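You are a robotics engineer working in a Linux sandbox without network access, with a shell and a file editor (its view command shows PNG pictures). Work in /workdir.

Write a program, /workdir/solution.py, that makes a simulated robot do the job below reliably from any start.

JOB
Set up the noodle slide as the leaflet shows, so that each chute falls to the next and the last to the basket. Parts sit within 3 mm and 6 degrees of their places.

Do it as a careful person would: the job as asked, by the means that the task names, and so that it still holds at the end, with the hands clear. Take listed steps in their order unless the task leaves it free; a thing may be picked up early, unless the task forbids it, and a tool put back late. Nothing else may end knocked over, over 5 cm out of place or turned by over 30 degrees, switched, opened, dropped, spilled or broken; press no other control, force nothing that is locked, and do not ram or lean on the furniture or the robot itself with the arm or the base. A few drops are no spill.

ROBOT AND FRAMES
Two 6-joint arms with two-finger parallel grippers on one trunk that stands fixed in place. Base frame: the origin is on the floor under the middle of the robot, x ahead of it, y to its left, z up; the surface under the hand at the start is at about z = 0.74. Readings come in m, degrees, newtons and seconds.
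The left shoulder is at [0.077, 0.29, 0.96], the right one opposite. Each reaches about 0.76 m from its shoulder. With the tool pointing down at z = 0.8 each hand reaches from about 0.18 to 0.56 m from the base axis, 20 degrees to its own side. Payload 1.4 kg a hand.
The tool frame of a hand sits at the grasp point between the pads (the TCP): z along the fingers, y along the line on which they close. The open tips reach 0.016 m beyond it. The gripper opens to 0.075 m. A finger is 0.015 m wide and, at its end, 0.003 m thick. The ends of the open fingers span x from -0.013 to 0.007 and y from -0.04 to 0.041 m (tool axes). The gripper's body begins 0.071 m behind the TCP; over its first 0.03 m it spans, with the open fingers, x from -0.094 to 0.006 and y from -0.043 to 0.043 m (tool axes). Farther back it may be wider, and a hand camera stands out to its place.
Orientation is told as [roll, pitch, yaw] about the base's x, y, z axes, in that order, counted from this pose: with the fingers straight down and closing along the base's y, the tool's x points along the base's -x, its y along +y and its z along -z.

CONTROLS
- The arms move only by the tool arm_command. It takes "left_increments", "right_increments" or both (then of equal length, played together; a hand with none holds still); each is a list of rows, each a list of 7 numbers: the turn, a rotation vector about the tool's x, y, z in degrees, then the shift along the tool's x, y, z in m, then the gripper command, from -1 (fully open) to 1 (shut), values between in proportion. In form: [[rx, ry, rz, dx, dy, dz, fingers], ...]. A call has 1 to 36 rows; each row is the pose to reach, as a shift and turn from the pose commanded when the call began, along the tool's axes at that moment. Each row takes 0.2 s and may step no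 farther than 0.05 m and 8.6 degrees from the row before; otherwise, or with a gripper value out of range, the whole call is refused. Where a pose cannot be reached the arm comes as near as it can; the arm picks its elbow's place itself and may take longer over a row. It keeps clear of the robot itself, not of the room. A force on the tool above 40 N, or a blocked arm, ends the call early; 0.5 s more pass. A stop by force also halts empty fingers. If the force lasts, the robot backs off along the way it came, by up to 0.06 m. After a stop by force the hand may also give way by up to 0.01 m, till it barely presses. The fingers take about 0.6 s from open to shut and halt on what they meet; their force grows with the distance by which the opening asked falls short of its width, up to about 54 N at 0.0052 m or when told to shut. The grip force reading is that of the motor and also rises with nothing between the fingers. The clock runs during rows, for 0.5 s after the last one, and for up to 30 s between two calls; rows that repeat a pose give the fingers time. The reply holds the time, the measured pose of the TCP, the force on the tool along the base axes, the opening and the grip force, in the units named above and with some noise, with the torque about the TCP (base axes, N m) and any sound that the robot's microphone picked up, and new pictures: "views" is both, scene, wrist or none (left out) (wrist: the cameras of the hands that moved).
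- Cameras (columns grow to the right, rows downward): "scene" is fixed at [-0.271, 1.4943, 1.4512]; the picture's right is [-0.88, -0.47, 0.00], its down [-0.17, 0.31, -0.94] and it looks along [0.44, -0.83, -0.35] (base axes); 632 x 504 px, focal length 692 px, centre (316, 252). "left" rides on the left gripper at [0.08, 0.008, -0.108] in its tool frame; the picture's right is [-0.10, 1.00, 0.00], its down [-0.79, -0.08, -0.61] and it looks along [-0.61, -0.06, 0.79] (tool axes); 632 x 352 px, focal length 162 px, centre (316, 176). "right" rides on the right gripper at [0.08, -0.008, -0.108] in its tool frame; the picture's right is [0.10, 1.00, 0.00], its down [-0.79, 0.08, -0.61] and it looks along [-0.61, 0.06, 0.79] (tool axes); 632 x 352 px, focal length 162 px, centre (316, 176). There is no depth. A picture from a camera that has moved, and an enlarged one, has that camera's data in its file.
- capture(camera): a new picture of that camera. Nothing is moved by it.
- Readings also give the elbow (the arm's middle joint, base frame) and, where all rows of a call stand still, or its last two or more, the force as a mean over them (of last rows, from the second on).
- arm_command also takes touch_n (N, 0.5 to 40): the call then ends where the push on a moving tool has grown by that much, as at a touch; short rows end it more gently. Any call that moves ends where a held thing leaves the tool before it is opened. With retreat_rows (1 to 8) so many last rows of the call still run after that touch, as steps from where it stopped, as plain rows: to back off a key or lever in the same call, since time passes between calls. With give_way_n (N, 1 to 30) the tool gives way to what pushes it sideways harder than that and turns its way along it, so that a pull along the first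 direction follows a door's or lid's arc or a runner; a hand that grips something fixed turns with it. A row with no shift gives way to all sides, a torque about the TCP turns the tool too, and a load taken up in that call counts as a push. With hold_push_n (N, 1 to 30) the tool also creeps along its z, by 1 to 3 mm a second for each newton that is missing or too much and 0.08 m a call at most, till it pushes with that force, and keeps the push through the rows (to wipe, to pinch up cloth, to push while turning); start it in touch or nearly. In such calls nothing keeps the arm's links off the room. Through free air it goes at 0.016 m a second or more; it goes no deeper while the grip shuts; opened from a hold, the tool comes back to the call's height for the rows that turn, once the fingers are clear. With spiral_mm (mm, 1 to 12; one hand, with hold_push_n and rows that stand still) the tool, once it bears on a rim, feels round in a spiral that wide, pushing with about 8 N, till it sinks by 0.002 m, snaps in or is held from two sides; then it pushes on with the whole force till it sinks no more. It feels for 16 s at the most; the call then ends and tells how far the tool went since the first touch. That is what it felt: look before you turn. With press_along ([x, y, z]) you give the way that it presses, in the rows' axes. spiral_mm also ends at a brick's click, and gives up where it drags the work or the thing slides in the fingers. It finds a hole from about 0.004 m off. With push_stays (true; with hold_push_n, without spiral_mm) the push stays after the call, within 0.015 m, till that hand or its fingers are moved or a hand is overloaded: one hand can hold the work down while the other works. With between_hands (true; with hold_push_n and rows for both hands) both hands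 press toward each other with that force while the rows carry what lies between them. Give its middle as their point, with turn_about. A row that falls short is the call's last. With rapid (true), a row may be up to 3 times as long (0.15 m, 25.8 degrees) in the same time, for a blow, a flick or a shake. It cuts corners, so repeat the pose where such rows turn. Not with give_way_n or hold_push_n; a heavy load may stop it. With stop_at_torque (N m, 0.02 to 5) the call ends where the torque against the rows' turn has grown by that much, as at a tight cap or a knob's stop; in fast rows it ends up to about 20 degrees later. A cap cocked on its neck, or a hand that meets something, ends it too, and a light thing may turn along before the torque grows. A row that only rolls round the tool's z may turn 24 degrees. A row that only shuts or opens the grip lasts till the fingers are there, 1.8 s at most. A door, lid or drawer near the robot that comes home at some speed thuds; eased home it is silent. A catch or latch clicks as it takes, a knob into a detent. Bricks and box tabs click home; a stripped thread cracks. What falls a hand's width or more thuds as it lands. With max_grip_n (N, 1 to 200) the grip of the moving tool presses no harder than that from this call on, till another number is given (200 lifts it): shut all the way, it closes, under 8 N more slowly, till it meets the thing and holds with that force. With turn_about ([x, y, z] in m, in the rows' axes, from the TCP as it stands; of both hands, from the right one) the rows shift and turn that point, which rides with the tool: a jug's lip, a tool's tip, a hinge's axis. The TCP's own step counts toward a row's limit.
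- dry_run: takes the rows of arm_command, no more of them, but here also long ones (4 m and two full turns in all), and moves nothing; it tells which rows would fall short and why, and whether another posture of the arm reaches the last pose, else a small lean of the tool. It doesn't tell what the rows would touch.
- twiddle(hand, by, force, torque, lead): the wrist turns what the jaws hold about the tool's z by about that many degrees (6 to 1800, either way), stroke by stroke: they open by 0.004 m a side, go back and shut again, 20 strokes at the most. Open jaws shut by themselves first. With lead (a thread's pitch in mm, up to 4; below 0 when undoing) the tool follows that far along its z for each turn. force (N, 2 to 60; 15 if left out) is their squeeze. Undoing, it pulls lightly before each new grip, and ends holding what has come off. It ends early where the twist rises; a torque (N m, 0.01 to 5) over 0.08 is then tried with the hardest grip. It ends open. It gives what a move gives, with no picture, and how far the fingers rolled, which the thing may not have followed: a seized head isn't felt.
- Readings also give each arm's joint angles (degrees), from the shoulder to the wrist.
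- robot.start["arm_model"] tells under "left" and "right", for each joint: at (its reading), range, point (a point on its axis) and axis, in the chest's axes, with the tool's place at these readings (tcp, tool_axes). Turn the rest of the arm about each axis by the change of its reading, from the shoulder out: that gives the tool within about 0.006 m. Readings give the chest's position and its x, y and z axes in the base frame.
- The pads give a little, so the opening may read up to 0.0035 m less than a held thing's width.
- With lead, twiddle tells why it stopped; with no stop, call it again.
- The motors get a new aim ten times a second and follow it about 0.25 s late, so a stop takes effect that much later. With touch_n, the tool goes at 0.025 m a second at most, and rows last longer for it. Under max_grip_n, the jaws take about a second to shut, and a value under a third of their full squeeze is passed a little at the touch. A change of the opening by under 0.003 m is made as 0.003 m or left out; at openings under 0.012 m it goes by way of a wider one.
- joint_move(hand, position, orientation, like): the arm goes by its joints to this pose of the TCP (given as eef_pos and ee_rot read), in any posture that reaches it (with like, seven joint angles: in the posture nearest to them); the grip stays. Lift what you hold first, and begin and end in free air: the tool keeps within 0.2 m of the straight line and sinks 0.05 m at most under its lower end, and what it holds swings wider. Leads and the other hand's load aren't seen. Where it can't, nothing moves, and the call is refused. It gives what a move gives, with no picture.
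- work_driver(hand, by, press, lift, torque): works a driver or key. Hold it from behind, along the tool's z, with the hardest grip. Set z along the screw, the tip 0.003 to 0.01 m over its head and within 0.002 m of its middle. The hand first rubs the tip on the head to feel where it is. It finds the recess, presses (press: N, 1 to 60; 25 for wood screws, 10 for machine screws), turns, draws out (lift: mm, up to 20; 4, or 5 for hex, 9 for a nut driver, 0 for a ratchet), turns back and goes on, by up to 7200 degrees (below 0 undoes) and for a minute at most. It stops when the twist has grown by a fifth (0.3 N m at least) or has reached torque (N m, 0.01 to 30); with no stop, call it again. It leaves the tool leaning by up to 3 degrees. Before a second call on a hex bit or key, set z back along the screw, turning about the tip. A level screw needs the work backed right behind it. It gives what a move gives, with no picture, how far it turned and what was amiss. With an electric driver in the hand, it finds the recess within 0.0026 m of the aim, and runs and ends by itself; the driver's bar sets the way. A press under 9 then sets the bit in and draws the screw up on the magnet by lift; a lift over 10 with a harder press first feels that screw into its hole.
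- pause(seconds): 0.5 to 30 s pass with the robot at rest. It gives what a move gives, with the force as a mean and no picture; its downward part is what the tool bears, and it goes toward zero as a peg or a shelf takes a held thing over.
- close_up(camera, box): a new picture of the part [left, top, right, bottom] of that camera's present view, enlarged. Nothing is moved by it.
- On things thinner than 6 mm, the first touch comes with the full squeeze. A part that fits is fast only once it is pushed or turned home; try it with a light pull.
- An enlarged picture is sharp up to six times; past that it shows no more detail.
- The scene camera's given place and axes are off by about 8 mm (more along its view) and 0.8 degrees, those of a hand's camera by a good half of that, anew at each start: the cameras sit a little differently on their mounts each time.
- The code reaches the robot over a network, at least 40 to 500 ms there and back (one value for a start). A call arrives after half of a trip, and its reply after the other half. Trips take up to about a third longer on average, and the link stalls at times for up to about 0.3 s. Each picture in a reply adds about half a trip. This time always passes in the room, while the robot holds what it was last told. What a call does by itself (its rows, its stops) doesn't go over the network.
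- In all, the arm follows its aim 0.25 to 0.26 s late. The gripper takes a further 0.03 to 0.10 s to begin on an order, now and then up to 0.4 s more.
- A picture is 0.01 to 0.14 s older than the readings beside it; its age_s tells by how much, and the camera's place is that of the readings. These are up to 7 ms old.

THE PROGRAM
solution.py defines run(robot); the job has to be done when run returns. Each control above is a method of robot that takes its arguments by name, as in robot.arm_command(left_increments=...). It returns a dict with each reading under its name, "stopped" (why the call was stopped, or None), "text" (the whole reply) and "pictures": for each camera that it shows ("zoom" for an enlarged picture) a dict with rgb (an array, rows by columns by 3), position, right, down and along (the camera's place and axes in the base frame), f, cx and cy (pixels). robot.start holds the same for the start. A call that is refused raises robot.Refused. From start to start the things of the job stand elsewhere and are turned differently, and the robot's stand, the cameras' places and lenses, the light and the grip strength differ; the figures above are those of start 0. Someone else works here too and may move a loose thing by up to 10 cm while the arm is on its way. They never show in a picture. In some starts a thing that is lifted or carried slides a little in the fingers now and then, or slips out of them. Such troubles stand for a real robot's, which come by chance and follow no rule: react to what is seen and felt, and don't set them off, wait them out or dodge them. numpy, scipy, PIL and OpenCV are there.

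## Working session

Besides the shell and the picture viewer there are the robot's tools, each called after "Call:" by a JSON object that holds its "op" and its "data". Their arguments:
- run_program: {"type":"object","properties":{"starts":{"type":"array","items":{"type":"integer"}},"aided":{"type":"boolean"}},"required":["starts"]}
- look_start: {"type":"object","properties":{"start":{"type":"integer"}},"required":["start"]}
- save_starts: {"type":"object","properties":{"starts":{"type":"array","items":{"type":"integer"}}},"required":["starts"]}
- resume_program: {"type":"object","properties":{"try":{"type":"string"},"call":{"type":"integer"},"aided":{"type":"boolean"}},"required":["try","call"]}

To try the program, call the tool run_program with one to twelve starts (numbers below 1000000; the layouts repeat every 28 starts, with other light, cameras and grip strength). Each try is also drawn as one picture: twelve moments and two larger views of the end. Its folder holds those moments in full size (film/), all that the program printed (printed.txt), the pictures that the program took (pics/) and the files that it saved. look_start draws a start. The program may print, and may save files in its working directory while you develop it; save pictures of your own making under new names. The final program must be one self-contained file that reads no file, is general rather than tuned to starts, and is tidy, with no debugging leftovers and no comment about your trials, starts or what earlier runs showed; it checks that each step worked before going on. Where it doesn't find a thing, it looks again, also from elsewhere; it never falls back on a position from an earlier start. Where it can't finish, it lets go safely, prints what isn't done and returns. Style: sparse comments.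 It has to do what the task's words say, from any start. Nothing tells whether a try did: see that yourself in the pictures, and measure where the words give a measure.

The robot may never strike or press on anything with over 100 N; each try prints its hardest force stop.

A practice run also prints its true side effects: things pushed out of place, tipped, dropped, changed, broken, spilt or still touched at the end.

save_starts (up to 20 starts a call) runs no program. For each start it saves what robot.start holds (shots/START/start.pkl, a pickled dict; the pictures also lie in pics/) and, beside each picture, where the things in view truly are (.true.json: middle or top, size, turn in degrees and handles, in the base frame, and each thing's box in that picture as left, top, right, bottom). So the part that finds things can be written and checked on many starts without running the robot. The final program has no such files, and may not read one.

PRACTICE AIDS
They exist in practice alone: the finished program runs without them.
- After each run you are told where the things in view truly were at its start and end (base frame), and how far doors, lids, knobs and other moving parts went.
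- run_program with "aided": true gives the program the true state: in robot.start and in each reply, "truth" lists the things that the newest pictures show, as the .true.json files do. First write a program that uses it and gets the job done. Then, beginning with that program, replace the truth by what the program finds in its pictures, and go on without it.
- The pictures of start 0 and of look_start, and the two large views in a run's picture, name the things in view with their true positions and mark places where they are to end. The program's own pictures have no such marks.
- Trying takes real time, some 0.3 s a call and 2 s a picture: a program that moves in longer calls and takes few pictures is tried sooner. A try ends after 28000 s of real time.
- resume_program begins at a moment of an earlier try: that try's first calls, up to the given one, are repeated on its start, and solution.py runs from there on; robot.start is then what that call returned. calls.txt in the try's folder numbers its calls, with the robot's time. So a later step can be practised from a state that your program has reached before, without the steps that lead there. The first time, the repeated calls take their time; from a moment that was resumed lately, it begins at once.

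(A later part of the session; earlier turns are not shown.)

View /workdir/tmp/a.png

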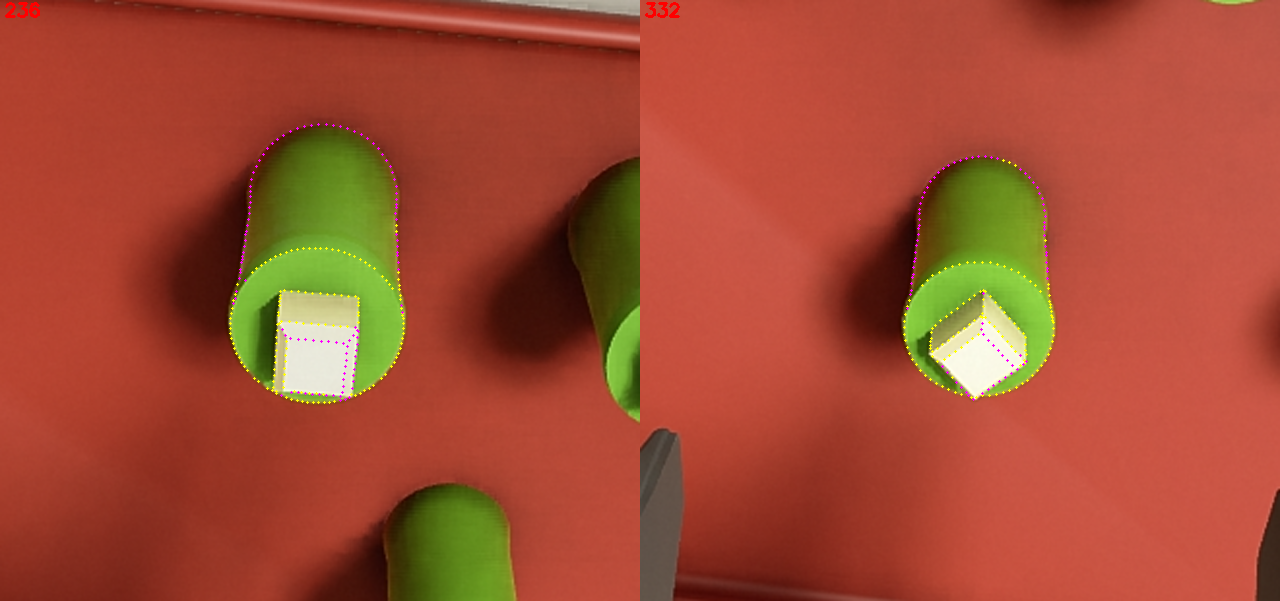

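```bash
cd /workdir; ./lg 019:5 228 243 'hand|gripped|close|inspect'; ./lg 019:9 205 236 'hand|gripped|close|measured|step|pressed'; cd tmp; python3 show.py 019:5 236 237 241 242 259 260
```

```text
229 close 0.92 213 [0.9 -1.1 0.2 -0.1 -0.1 -0.] (423 484 745 y-3 t0) ERR(0 0 -0 y-5 t0/0)
233 gripped 0.9 [0.1 -0.2 -0.7 -0. -0. 0.5] [0.2 0.1 0.3 0.3 0.3 1.2]
238 in hand 0.83 0.1 [-0. 0. -0. -0.1 -0.2 0.1]
242 in hand 0.49 2.56 [0.1 0. -2. 0.6 -7.4 0.]
207 close 0.93 218 [1.5 -1.1 0.1 -0.2 -0.1 -0.4] (431 526 749 y-1 t1) ERR(-4 2 3 y-1 t1/0)
211 gripped 0.9 [0.6 1.4 -0.6 -0.1 -0.1 -0.5] [0.2 0.1 0.3 0.3 0.3 1.3]
216 in hand 0.87 0.07 [0. 0. -0.1 0.1 -0.2 0.]
216 measured 0.87/470 0.95/875 [-0. 0. 0. 0.1 -0.5 0.2] [0.1 0.1 0.1 0.2 0.2 1.] ERR(-0 -0 1 y-1 t1/1)
221 in hand 0.53 2.71 [2.1 0.2 -5.1 -0.7 -7.1 0.1]
221 measured 0.50/386 0.95/486 [1.8 0.1 -4.7 -0.6 -6.9 -0.] [0.1 0.1 0.1 0.2 0.3 1.1] ERR(-0 -1 -5 y-1 t7/0)
227 step 6.5 [-0.9 0.4 5.8 0.4 0.1 0.4] [-7.2 2.5 0.3]
228 step 3.5 [-1.3 -0.7 4.9 0. 0.3 0.3] [2.5 -0.6 5.5]
229 step 0.5 [-1.4 -0.8 4. -0.1 0.3 0.3] [-3.7 1. 7.7]
231 in hand 0.39 5.9 [1.8 0.2 -3.1 -0.1 -18.8 -0.2]
231 measured 0.36/310 0.96/444 [1.8 0.2 -3. -0.1 -18.4 -0.2] [0.2 0.2 0.2 0.3 0.4 1.4] ERR(-1 -4 -8 y-1 t19/6)
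231 pressed [-4.1 -9.2 2.2 -18. 5.3 0.3]
```

View /workdir/tmp/a.png

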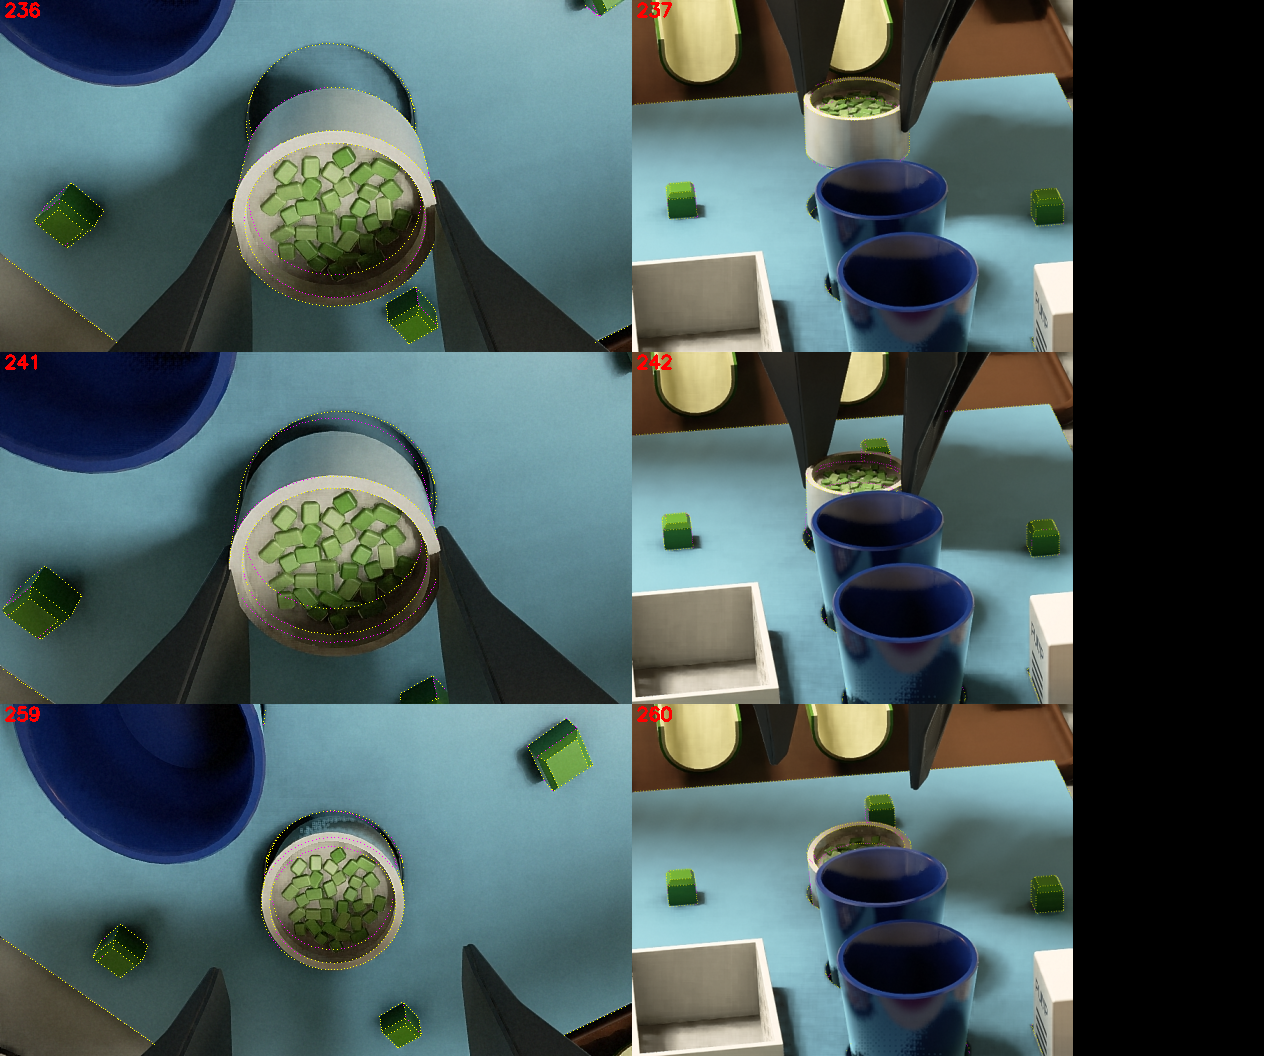

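```bash
cd /workdir; ./lg 019:9 405 425 'put|measured|creep|step|pressed|hand'; ./lg 019:9 426 445 'measured|creep|step|pressed|seated'; echo; ./lg 019:9 478 510 'put|measured|creep|step|pressed|hand|seated'; echo; ./lg 019:4 495 512 'put|measured|creep|step|pressed|hand'
```

```text
410 put post slot 0.0
414 in hand 0.81 0.22 [0.1 -0.1 -0.3 0.1 -0.8 0.2]
414 measured 0.84/257 0.91/268 0.98/376 [-0.1 -0. -0. -0.1 -0.1 -0.] [0.2 0.3 0.1 0.3 0.2 1.] ERR(-2 -0 1 y0 t1/1)
418 in hand 0.73 0.22 [0.2 0. -0.4 0.1 -0.5 0.4]
418 measured 0.78/214 0.89/193 0.94/280 [-0.1 0. 0. -0. -0.2 0.1] [0.2 0.3 0.1 0.3 0.2 0.8] ERR(-1 -0 0 y-0 t0/0)
419 creep 14.0 [0.4 0.7 13.4 -0.2 0.1 -0.2] [0.2 0. 1.4]
420 step 11.0 [0.9 0.6 12.3 -0.2 0. -0.2] [-1.1 0.6 1.7]
421 step 8.0 [3.4 0.1 11.4 -0.3 -0.7 -0.2] [-2.6 0.5 4.5]
422 step 5.0 [6. -0.9 11.2 -0.5 -1.3 -0.2] [-2.1 0.6 5.9]
424 in hand 0.88 0.17 [0.2 -0. -0.3 0.2 -0.5 0.4]
424 measured 0.81/191 0.93/184 0.99/228 [0. -0. -0.1 -0. -0.1 0.] [0.2 0.3 0.2 0.4 0.3 0.9] ERR(-2 -0 1 y0 t1/2)
424 pressed [6.7 -0.6 12.3 -0.4 -2.2 0.]
425 put post slot 0.01
429 measured 0.87/238 0.90/268 0.96/337 [0. 0. -0.1 -0.1 0.1 -0.1] [0.2 0.3 0.1 0.3 0.2 0.8] ERR(-0 0 1 y-0 t1/1)
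433 measured 0.76/190 0.87/199 0.97/290 [-0.1 0. 0.1 -0.1 -0.2 -0.] [0.2 0.3 0.1 0.3 0.2 0.7] ERR(-1 0 1 y0 t1/1)
435 creep 14.0 [0. -0.3 13.7 0.2 -0.2 -0.1] [0.1 0. 1.1]
436 step 11.0 [-0.5 -0.2 9.8 0.2 -0.1 -0.1] [-0.7 0.1 1.3]
437 step 8.0 [-0.6 -0.4 7. 0.2 -0.2 -0.1] [-0.4 0.5 2.]
438 step 5.0 [-0.6 0.3 4. 0.2 -0.1 -0.] [0.5 -0.5 1.5]
439 step 2.0 [-0.5 0.3 1.1 0.2 0. -0.] [-2.3 0.6 1.]
440 step -1.0 [-0.3 0.6 -0.4 0.2 -0.1 -0.] [-0.9 0.7 4.6]
444 seated? post [-0.5 0.7 0.4 -0.3 -0.4 0.2] 0.82 254 ERR(-1 1 1 y1 t0/0)

479 seated? post [0.1 -0.2 0.1 0.1 -0.3 1.3] 0.94 309 ERR(0 1 0 y1 t0/0)
489 put middle chute slot 0.08
493 in hand 0.95 0.48 [-0.2 -0. -0.3 -0.2 -0.3 0.1]
493 measured 0.87/1116 0.98/109 0.00/1 0.81/387 [-0.3 0. -0.5 -1.3 -0.6 0.5] [0.5 0.4 0.2 0.3 0.2 0.8] ERR(-0 -0 1 y1 t2/2)
497 in hand 0.97 0.32 [0. -0. 0.1 0.2 0.2 -0.]
497 measured 0.83/847 0.95/127 0.00/1 0.87/195 [-0.1 -0. -0.1 0. -0.1 0.] [0.4 0.4 0.2 0.2 0.2 0.6] ERR(-0 0 1 y1 t0/1)
500 creep 14.0 [0.3 -0.5 15.7 0.2 -0.5 -0.3] [3.6 -0.6 0.6]
501 creep 11.0 [0.7 -0.1 13.2 0.2 -0.6 -0.2] [3.3 -1.1 0.4]
502 step 8.0 [-0.3 0.1 9.9 0.2 -0.3 -0.3] [3.9 -1.7 0.2]
503 step 5.0 [0.2 0.4 6.4 0.3 -0.5 -0.2] [1.5 -0.8 0.4]
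504 step 2.0 [-0.5 0.1 3.3 0.3 -0.3 -0.3] [4.1 -1.5 0.2]
505 step -1.0 [-0.4 0. 0.6 0.3 -0.4 -0.3] [4. -2.1 0.4]
506 step -4.0 [0.9 0.1 -0.1 0.2 -0.7 -0.2] [1.6 -0.5 0.2]
510 seated? middle chute [2.4 -1.8 -0.6 0.1 0.2 0.2] 0.81 788 ERR(0 -1 1 y1 t0/0)
510 SETBACK the chute is not seated

497 put post slot 0.14
501 in hand 0.86 0.17 [0.3 0. -0.4 -0. -0.5 -0.]
501 measured 0.86/221 0.98/693 [0.3 0. -0.3 -0. -0.1 -0.1] [0.2 0.2 0.1 0.3 0.2 0.8] ERR(0 -0 1 y-1 t1/1)
505 in hand 0.67 0.13 [-0.1 -0. 0. 0. -0.4 -0.1]
505 measured 0.56/163 0.99/464 [0. -0. -0.1 -0. -0.5 -0.] [0.2 0.2 0.1 0.3 0.2 0.7] ERR(0 -1 0 y0 t0/0)
506 creep 14.0 [0.1 -0. 12.1 -0.1 0.2 0.1] [2.6 2. 0.]
507 step 11.0 [1. 1.1 11.9 0. 0. 0.3] [-6.7 -3.6 0.8]
508 step 8.0 [2.6 2.7 11.6 0.3 -0.4 0.2] [-0.7 0.1 2.6]
509 step 5.0 [4.2 4.2 11.2 0.6 -0.9 0.2] [-0.4 0.2 5.7]
511 in hand 0.69 0.18 [-0.4 0. 0.3 0. 0.6 -0.2]
511 measured 0.58/146 0.99/446 [0. 0. 0. 0.1 0.4 0.1] [0.4 0.3 0.2 0.3 0.2 0.7] ERR(0 -0 1 y0 t2/2)
511 pressed [5.1 3. 12.6 0.7 -1.5 0.3]
```

```bash
cd /workdir; ls; ls src tmp; wc -l src/*; cat mk.sh sm lg
```

```text
lg
mk.sh
old
pics
runs
shots
sm
solution.py
src
start0
tmp
src:
arm.py
colour.py
dev.py
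fit.py
job.py
kin.py
parts.py
plan.py
seek.py
shape.py
xa.py

tmp:
PF.pkl
a.png
a3.py
b.png
cal1.py
cams1.pkl
chk.py
cl.py
col.pkl
col.py
ed.py
fing.py
geo1.py
geo2.py
geo3.py
geo4.py
geo5.py
lf.py
m0.png
m1.png
m1.py
mont.py
o1.txt
o2.txt
pl.py
q.py
r1.py
r2.py
replay.log
replay.py
route_0.pkl
s1.py
sag.pkl
sag.py
sf.py
shapes.pkl
show.py
shp.py
sk.py
sp.py
sp2.py
sv.py
util.py
v1.py
v2.py
v3.py
v4.py
v5.py
z.py
  144 src/arm.py
   39 src/colour.py
   54 src/dev.py
  324 src/fit.py
  437 src/job.py
  154 src/kin.py
  216 src/parts.py
  130 src/plan.py
  163 src/seek.py
  118 src/shape.py
   91 src/xa.py
 1870 total
#!/bin/sh
# mk.sh [final] : builds solution.py
cd /workdir/src
ALL="kin shape colour fit parts arm seek plan job"
if [ "$1" = final ]; then for n in $ALL; do cat $n.py; done | grep -v '#DBG' > ../solution.py
else for n in ${*:-$ALL} dev; do cat $n.py; done > ../solution.py; fi
#!/bin/bash
# sm RUN : setbacks of each start
for d in /workdir/runs/$1_start*; do echo "== ${d##*start} $(tail -1 $d/log.txt | cut -d']' -f1)] $(grep -E 'SETBACK|GONE|LAG|Error' $d/log.txt | sed -E 's/^\[([0-9]+) p[0-9]+ [0-9]+s\] +(SETBACK )?(the )?/\1 /' | cut -c1-50 | head -14 | tr '\n' ';')"; done
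#!/bin/bash
# lg RUN:START from to [regex] : log lines by call number
d=runs/${1/:/_start}
awk -v a=$2 -v b=$3 '{n=substr($1,2)+0; if(n>=a&&n<=b)print}' /workdir/$d/log.txt | grep -v 'stops so far' | grep -E "${4:-.}" | sed -E 's/^\[([0-9]+) p[0-9]+ [0-9]+s\] +/\1 /; s/ +/ /g; s/\[ /[/g; s/ \]/]/g' | cut -c1-${W:-150} | head -${N:-45}
```

```bash
cd /workdir; cat src/kin.py src/shape.py src/colour.py
```

```text
"""Sets up the noodle slide: finds the parts by their shapes, then fits them one by one."""
import math

import cv2
import numpy as np
from numpy.linalg import inv
from scipy import ndimage, spatial
from scipy.sparse import csgraph
from scipy.spatial.transform import Rotation

# ---------------------------------------------------------------- geometry

rad, deg = np.radians, np.degrees
EX, EY, EZ = np.eye(3)
TOOL_DOWN = np.diag([-1.0, 1.0, -1.0])
CORNERS = np.array([(x, y, z) for x in (-1, 1) for y in (-1, 1) for z in (-1, 1)])


def rot(v):
    v = np.asarray(v, float)
    return Rotation.from_rotvec(v.reshape(-1, 3)).as_matrix().reshape(v.shape[:-1] + (3, 3))


def about(axis, angle):
    return rot(np.multiply.outer(angle, axis))


def rotvec(T):
    return Rotation.from_matrix(T[..., :3, :3]).as_rotvec()


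def pose(R=np.eye(3), p=(0, 0, 0)):
    T = np.zeros(np.broadcast_shapes(np.shape(R)[:-2], np.shape(p)[:-1]) + (4, 4))
    T[..., :3, :3], T[..., :3, 3], T[..., 3, 3] = R, p, 1
    return T


def shift(x=0.0, y=0.0, z=0.0):
    return pose(p=(x, y, z))


def upright(p, yaw=0.0):
    return pose(about(EZ, yaw), p)


def apply(T, P):
    return np.asarray(P, float) @ T[..., :3, :3].swapaxes(-1, -2) + (T[..., None, :3, 3] if T.ndim > 2 else T[:3, 3])


def norm(v):
    return np.linalg.norm(v, axis=-1)


def unit(v):
    return np.asarray(v, float) / np.maximum(norm(v)[..., None], 1e-12)


def ramp(x, zero, one):
    return np.clip((x - zero) / (one - zero), 0, 1)


def wrap(a, period=2 * math.pi):
    return (a + period / 2) % period - period / 2


def yaw_of(T):
    return np.arctan2(T[..., 1, 0] - T[..., 0, 1], T[..., 0, 0] + T[..., 1, 1])


def tilt_of(T):
    return np.arccos(np.clip(T[..., 2, 2], -1, 1))


def moved(T, d):
    return pose(T[..., :3, :3], T[..., :3, 3] + d)


def nudge(T, d):
    return T @ pose(rot(d[..., 3:]), d[..., :3])


def offset(A, B):
    D = inv(A) @ B
    return np.concatenate([D[..., :3, 3], rotvec(D)], -1)


def blend(A, B, s):
    return nudge(A, np.multiply.outer(s, offset(A, B)))


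def hand_axes(heading, lean, side_lean=0.0):
    """Fingers down, leant forward by `lean`, forward being `heading`."""
    return about(EZ, heading) @ about(EX, side_lean) @ about(-EY, lean) @ TOOL_DOWN


def grid(*axes):
    return np.stack(np.meshgrid(*axes, indexing='ij'), -1).reshape(-1, len(axes))


# -------------------------------------------------------------- kinematics

class Chain:
    """One arm. Angles in radians; zero is upper arm upright, forearm and tool level."""
    UPPER, FORE, FORE_BEND = 0.264, math.hypot(0.245, 0.06), math.atan2(0.245, 0.06)
    LINK, TOOL, OFFSET, SHOULDER = 0.074, 0.1663, 0.044, 0.02
    LOW = rad([-148, -88, -70, -88, -88, -118])
    HIGH = rad([148, 118, 85, 88, 88, 118])
    AXES = np.array([EZ, EY, EY, EY, -EZ, EX])
    POINTS = np.array([[0, 0, 0], [0.02, 0, 0], [0.02, 0, 0.264], [0.265, 0, 0.324],
                       [0.339, 0, 0.324], [0.339, 0, 0.324]])
    HOME = pose(np.array([[0, 0, 1.0], [0, 1, 0], [-1, 0, 0]]), (0.5053, 0, 0.28))

    def __init__(self, sign):
        self.root = np.array([0.06, 0.3 * sign, 0.96])

    def links(self, q):
        T, out = pose(p=self.root), []
        for axis, point, angle in zip(self.AXES, self.POINTS, np.moveaxis(q, -1, 0)):
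            R = about(axis, angle)
            T = T @ pose(R, point - R @ point)
            out.append(T)
        return out

    def fk(self, q):
        return self.links(q)[-1] @ self.HOME

    def jacobian(self, q):
        """The tool's motion, in its own axes, for each joint's."""
        links = self.links(q)
        local = inv(links[-1] @ self.HOME) @ links
        axes = np.einsum('nij,nj->ni', local[:, :3, :3], self.AXES)
        points = apply(local, self.POINTS[:, None])[:, 0]
        return np.c_[np.cross(points, axes), axes].T

    def ik(self, T, longest=np.inf):
        """Joint angles for tool poses; not numbers beyond the arm's length, unless `longest` holds the elbow bent."""
        x, y, z, p = np.moveaxis(T[..., :3, :], -1, 0)
        wx, wy, wz = np.moveaxis(p - self.TOOL * z - self.OFFSET * x - self.root, -1, 0)
        q1 = np.arctan2(wy, wx)
        c, s = np.cos(q1), np.sin(q1)
        q5 = np.arcsin(np.clip(s * z[..., 0] - c * z[..., 1], -1, 1))
        pitch = np.arctan2(-z[..., 2], c * z[..., 0] + s * z[..., 1])
        r, h = np.hypot(wx, wy) - self.SHOULDER - self.LINK * np.cos(pitch), wz + self.LINK * np.sin(pitch)
        k = (r * r + h * h - self.UPPER ** 2 - self.FORE ** 2) / (2 * self.UPPER * self.FORE)
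        k = np.minimum(k, longest)
        bend = np.arccos(np.where(np.abs(k) < 1, k, np.nan))
        q2 = np.arctan2(r, h) - np.arctan2(self.FORE * np.sin(bend), self.UPPER + self.FORE * k)
        q3 = bend - self.FORE_BEND
        up = np.stack([c * np.sin(pitch), s * np.sin(pitch), np.cos(pitch)], -1)
        q6 = np.arctan2((y * up).sum(-1), -(x * up).sum(-1))
        return np.stack([q1, q2, q3, wrap(pitch - q2 - q3), q5, q6], -1)

    def margin(self, q):
        return np.nan_to_num(np.minimum(q - self.LOW, self.HIGH - q).min(-1), nan=-1.0)


# ------------------------------------------------------------------ shapes

PAINTS = 10
OTHER, GREEN, CREAM, WHITE, BLUE, NAVY, YELLOW, RED, BROWN, BLACK = range(PAINTS)


class Shape:
    """Triangles, which hide things, and edges, which are sought in pictures."""

    def __init__(self, *lofts, sharp=True):
        self.tris, self.paint, self.ends, self.normals, self.inward, self.sides = (
            np.concatenate(column) for column in zip(*lofts))
        bend = (self.normals[:, 0] * self.normals[:, 1]).sum(1)
        self.crease = (bend < math.cos(rad(28))) & sharp | (self.sides[:, 0] != self.sides[:, 1])
        self.points = np.unique(self.tris.reshape(-1, 3), axis=0)
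        self.low, self.high = self.points.min(0), self.points.max(0)
        self.middle = (self.low + self.high) / 2


def loft(rings, paint, ghost=()):
    """Skin over rings (mm). Ghost bands only lend their direction to the edges."""
    A = np.asarray(rings, float) / 1000
    B = np.roll(A, -1, 1)
    bands, n = len(A) - 1, A.shape[1]
    paint = np.asarray(paint)
    paint = np.broadcast_to(paint[:, None] if paint.ndim == 1 else paint, (bands, n))
    normal = unit(np.cross(B[1:] - A[:-1], A[1:] - B[:-1]))
    centre = (A[:-1] + B[:-1] + A[1:] + B[1:]) / 4
    real = np.array([k not in ghost for k in range(bands)])
    tris = np.concatenate([np.stack([A[:-1], B[:-1], B[1:]], 2)[real],
                           np.stack([A[:-1], B[1:], A[1:]], 2)[real]]).reshape(-1, 3, 3)
    tri_paint = np.concatenate([paint[real]] * 2).ravel()
    solid = norm(np.cross(tris[:, 1] - tris[:, 0], tris[:, 2] - tris[:, 0])) > 1e-10

    def pairs(F):
        F = F.reshape(bands, n, -1)
        both = [np.stack([F[:-1], F[1:]], 2), np.stack([np.roll(F, 1, 1), F], 2)[real]]
        return np.concatenate(both).reshape(-1, 2, F.shape[-1])

    ends = np.concatenate([np.stack([A[1:-1], B[1:-1]], 2), np.stack([A[:-1], A[1:]], 2)[real]]).reshape(-1, 2, 3)
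    along = unit(ends[:, 1] - ends[:, 0])[:, None]
    inward = pairs(centre) - ends[:, :1]
    inward = unit(inward - along * (inward * along).sum(2, keepdims=True))
    keep = norm(ends[:, 1] - ends[:, 0]) > 1e-5
    return tris[solid], tri_paint[solid], ends[keep], pairs(normal)[keep], inward[keep], pairs(paint)[keep, :, 0]


def turned(profile, paint, at=(0, 0), ghost=(), n=32):
    a = np.arange(n) * 2 * math.pi / n
    return loft([np.c_[at[0] + r * np.cos(a), at[1] + r * np.sin(a), np.full(n, z)] for r, z in profile], paint, ghost)


def squared(profile, paint, at=(0, 0), ghost=()):
    corners = ((1, -1), (1, 1), (-1, 1), (-1, -1))
    return loft([[(at[0] + i * x, at[1] + j * y, z) for i, j in corners] for x, y, z in profile], paint, ghost)


def peg(half, foot, top, paint, around, at=(0, 0)):
    tip, neck = half - 1.5, top - 2.3
    profile = [(half + 1, half + 1, foot), (half, half, foot), (half, half, neck), (tip, tip, top), (0, 0, top)]
    return squared(profile, [around] + [paint] * 3, at, ghost=[0])


def pierced(outer, holes, z, paint):
    """A level face (mm) with convex holes."""
    points = np.concatenate([outer] + holes)
    tris = points[spatial.Delaunay(points).simplices]
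    for hole in holes:
        tris = tris[spatial.Delaunay(hole).find_simplex(tris.mean(1)) < 0]
    tris = np.concatenate([tris, np.full((len(tris), 3, 1), z)], 2) / 1000
    none = np.zeros((0, 2, 3))
    return tris, np.full(len(tris), paint), none, none, none, np.zeros((0, 2), int)


def cast(origin, rays, tris):
    """Nearest triangle along each ray: its distance in ray lengths, and its index."""
    a, b, c = (tris[:, i] - origin for i in range(3))
    planes = np.stack([np.cross(a, b), np.cross(b, c), np.cross(c, a)])
    volume = (planes[0] * c).sum(1)
    u, v, w = rays.astype(np.float32) @ (planes * np.where(volume < 0, -1, 1)[:, None]).transpose(0, 2, 1).astype(np.float32)
    inside = (u >= 0) & (v >= 0) & (w >= 0) & (np.abs(volume) > 1e-13)
    reach = np.where(inside, np.abs(volume).astype(np.float32) / np.maximum(u + v + w, 1e-20), np.inf)
    nearest = reach.argmin(1)
    return reach[np.arange(len(rays)), nearest], nearest


def solid(half_x, half_y, bottom, top, corner=0.0, at=(0, 0), frame=np.eye(4)):
    """A block (mm) with rounded upright corners, for keeping clear of."""
    return (frame @ pose(p=np.r_[at, (bottom + top) / 2] / 1000),
            np.array([half_x, half_y, (top - bottom) / 2]) / 1000, corner / 1000)


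def rod(radius, bottom, top, at=(0, 0)):
    return solid(radius, radius, bottom, top, radius, at)


def placed(solids, T):
    return [(T @ frame, half, corner) for frame, half, corner in solids]


def distance(points, block):
    frame, half, corner = block
    q = np.abs((points - frame[:3, 3]) @ frame[:3, :3]) - half
    x, y, z = q[..., 0] + corner, q[..., 1] + corner, q[..., 2]
    flat = np.hypot(np.maximum(x, 0), np.maximum(y, 0)) + np.minimum(np.maximum(x, y), 0) - corner
    return np.hypot(np.maximum(flat, 0), np.maximum(z, 0)) + np.minimum(np.maximum(flat, z), 0)


def clearance(centres, radii, solids, most=0.03):
    """The least gap between each row of balls and the solids."""
    least, middle = np.full(len(centres), most), centres.mean(1)
    size = (norm(centres - middle[:, None]) + radii).max(1)
    for block in solids:
        near = np.flatnonzero((distance(middle, block) - size < least) & (least > -0.005))
        least[near] = np.minimum(least[near], (distance(centres[near], block) - radii).min(1))
    return least


# ----------------------------------------------------------------- colours

def chroma(rgb):
    level = np.log(np.asarray(rgb, np.float32) + 8)
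    return level[..., ::2] - level[..., 1:2]


def grey_of(rgb):
    """The camera's colour cast, from the pale things in a whole picture."""
    c = chroma(rgb[::3, ::3]).reshape(-1, 2)
    pale = (np.abs(c).max(1) < 0.25) & (rgb[::3, ::3].mean(2).ravel() > 110)
    if pale.sum() < 200:
        return np.array([0.02, -0.06], np.float32)
    c = c[pale]
    return np.median(c[c[:, 1] > np.percentile(c[:, 1], 50)], 0)


def likeness(rgb, grey):
    """How much each colour looks like each paint, from 0 to 1; the paint is the last axis."""
    c = chroma(rgb) - grey
    hue, depth = np.degrees(np.arctan2(c[..., 1], c[..., 0])), np.hypot(c[..., 0], c[..., 1])
    light = np.asarray(rgb, np.float32).mean(-1)

    def near(middle, half, soft=8):
        return ramp(np.abs(wrap(hue - middle, 360)), half + soft, half)

    out = np.zeros(hue.shape + (PAINTS,), np.float32)
    out[..., GREEN] = near(-118, 21, 6) * ramp(depth, 0.15, 0.35)
    out[..., CREAM] = near(-80, 17) * ramp(depth, 0.03, 0.10) * ramp(depth, 1.1, 0.8) * ramp(light, 25, 50)
    out[..., WHITE] = np.maximum(ramp(depth, 0.2, 0.1), near(-30, 28) * ramp(depth, 0.42, 0.3)) * ramp(light, 45, 85)
    out[..., BLUE] = near(168, 26) * ramp(depth, 0.05, 0.14) * ramp(light, 8, 20)
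    out[..., NAVY] = near(72, 60) * ramp(depth, 0.12, 0.3)
    out[..., YELLOW] = near(-74, 12) * ramp(depth, 0.65, 0.95) * ramp(light, 25, 50)
    out[..., RED] = near(-12, 11) * ramp(depth, 0.35, 0.6)
    out[..., BROWN] = near(-42, 12) * ramp(depth, 0.2, 0.35) * ramp(light, 150, 110)
    out[..., BLACK] = ramp(depth, 0.4, 0.25) * ramp(light, 125, 85)
    return out
```

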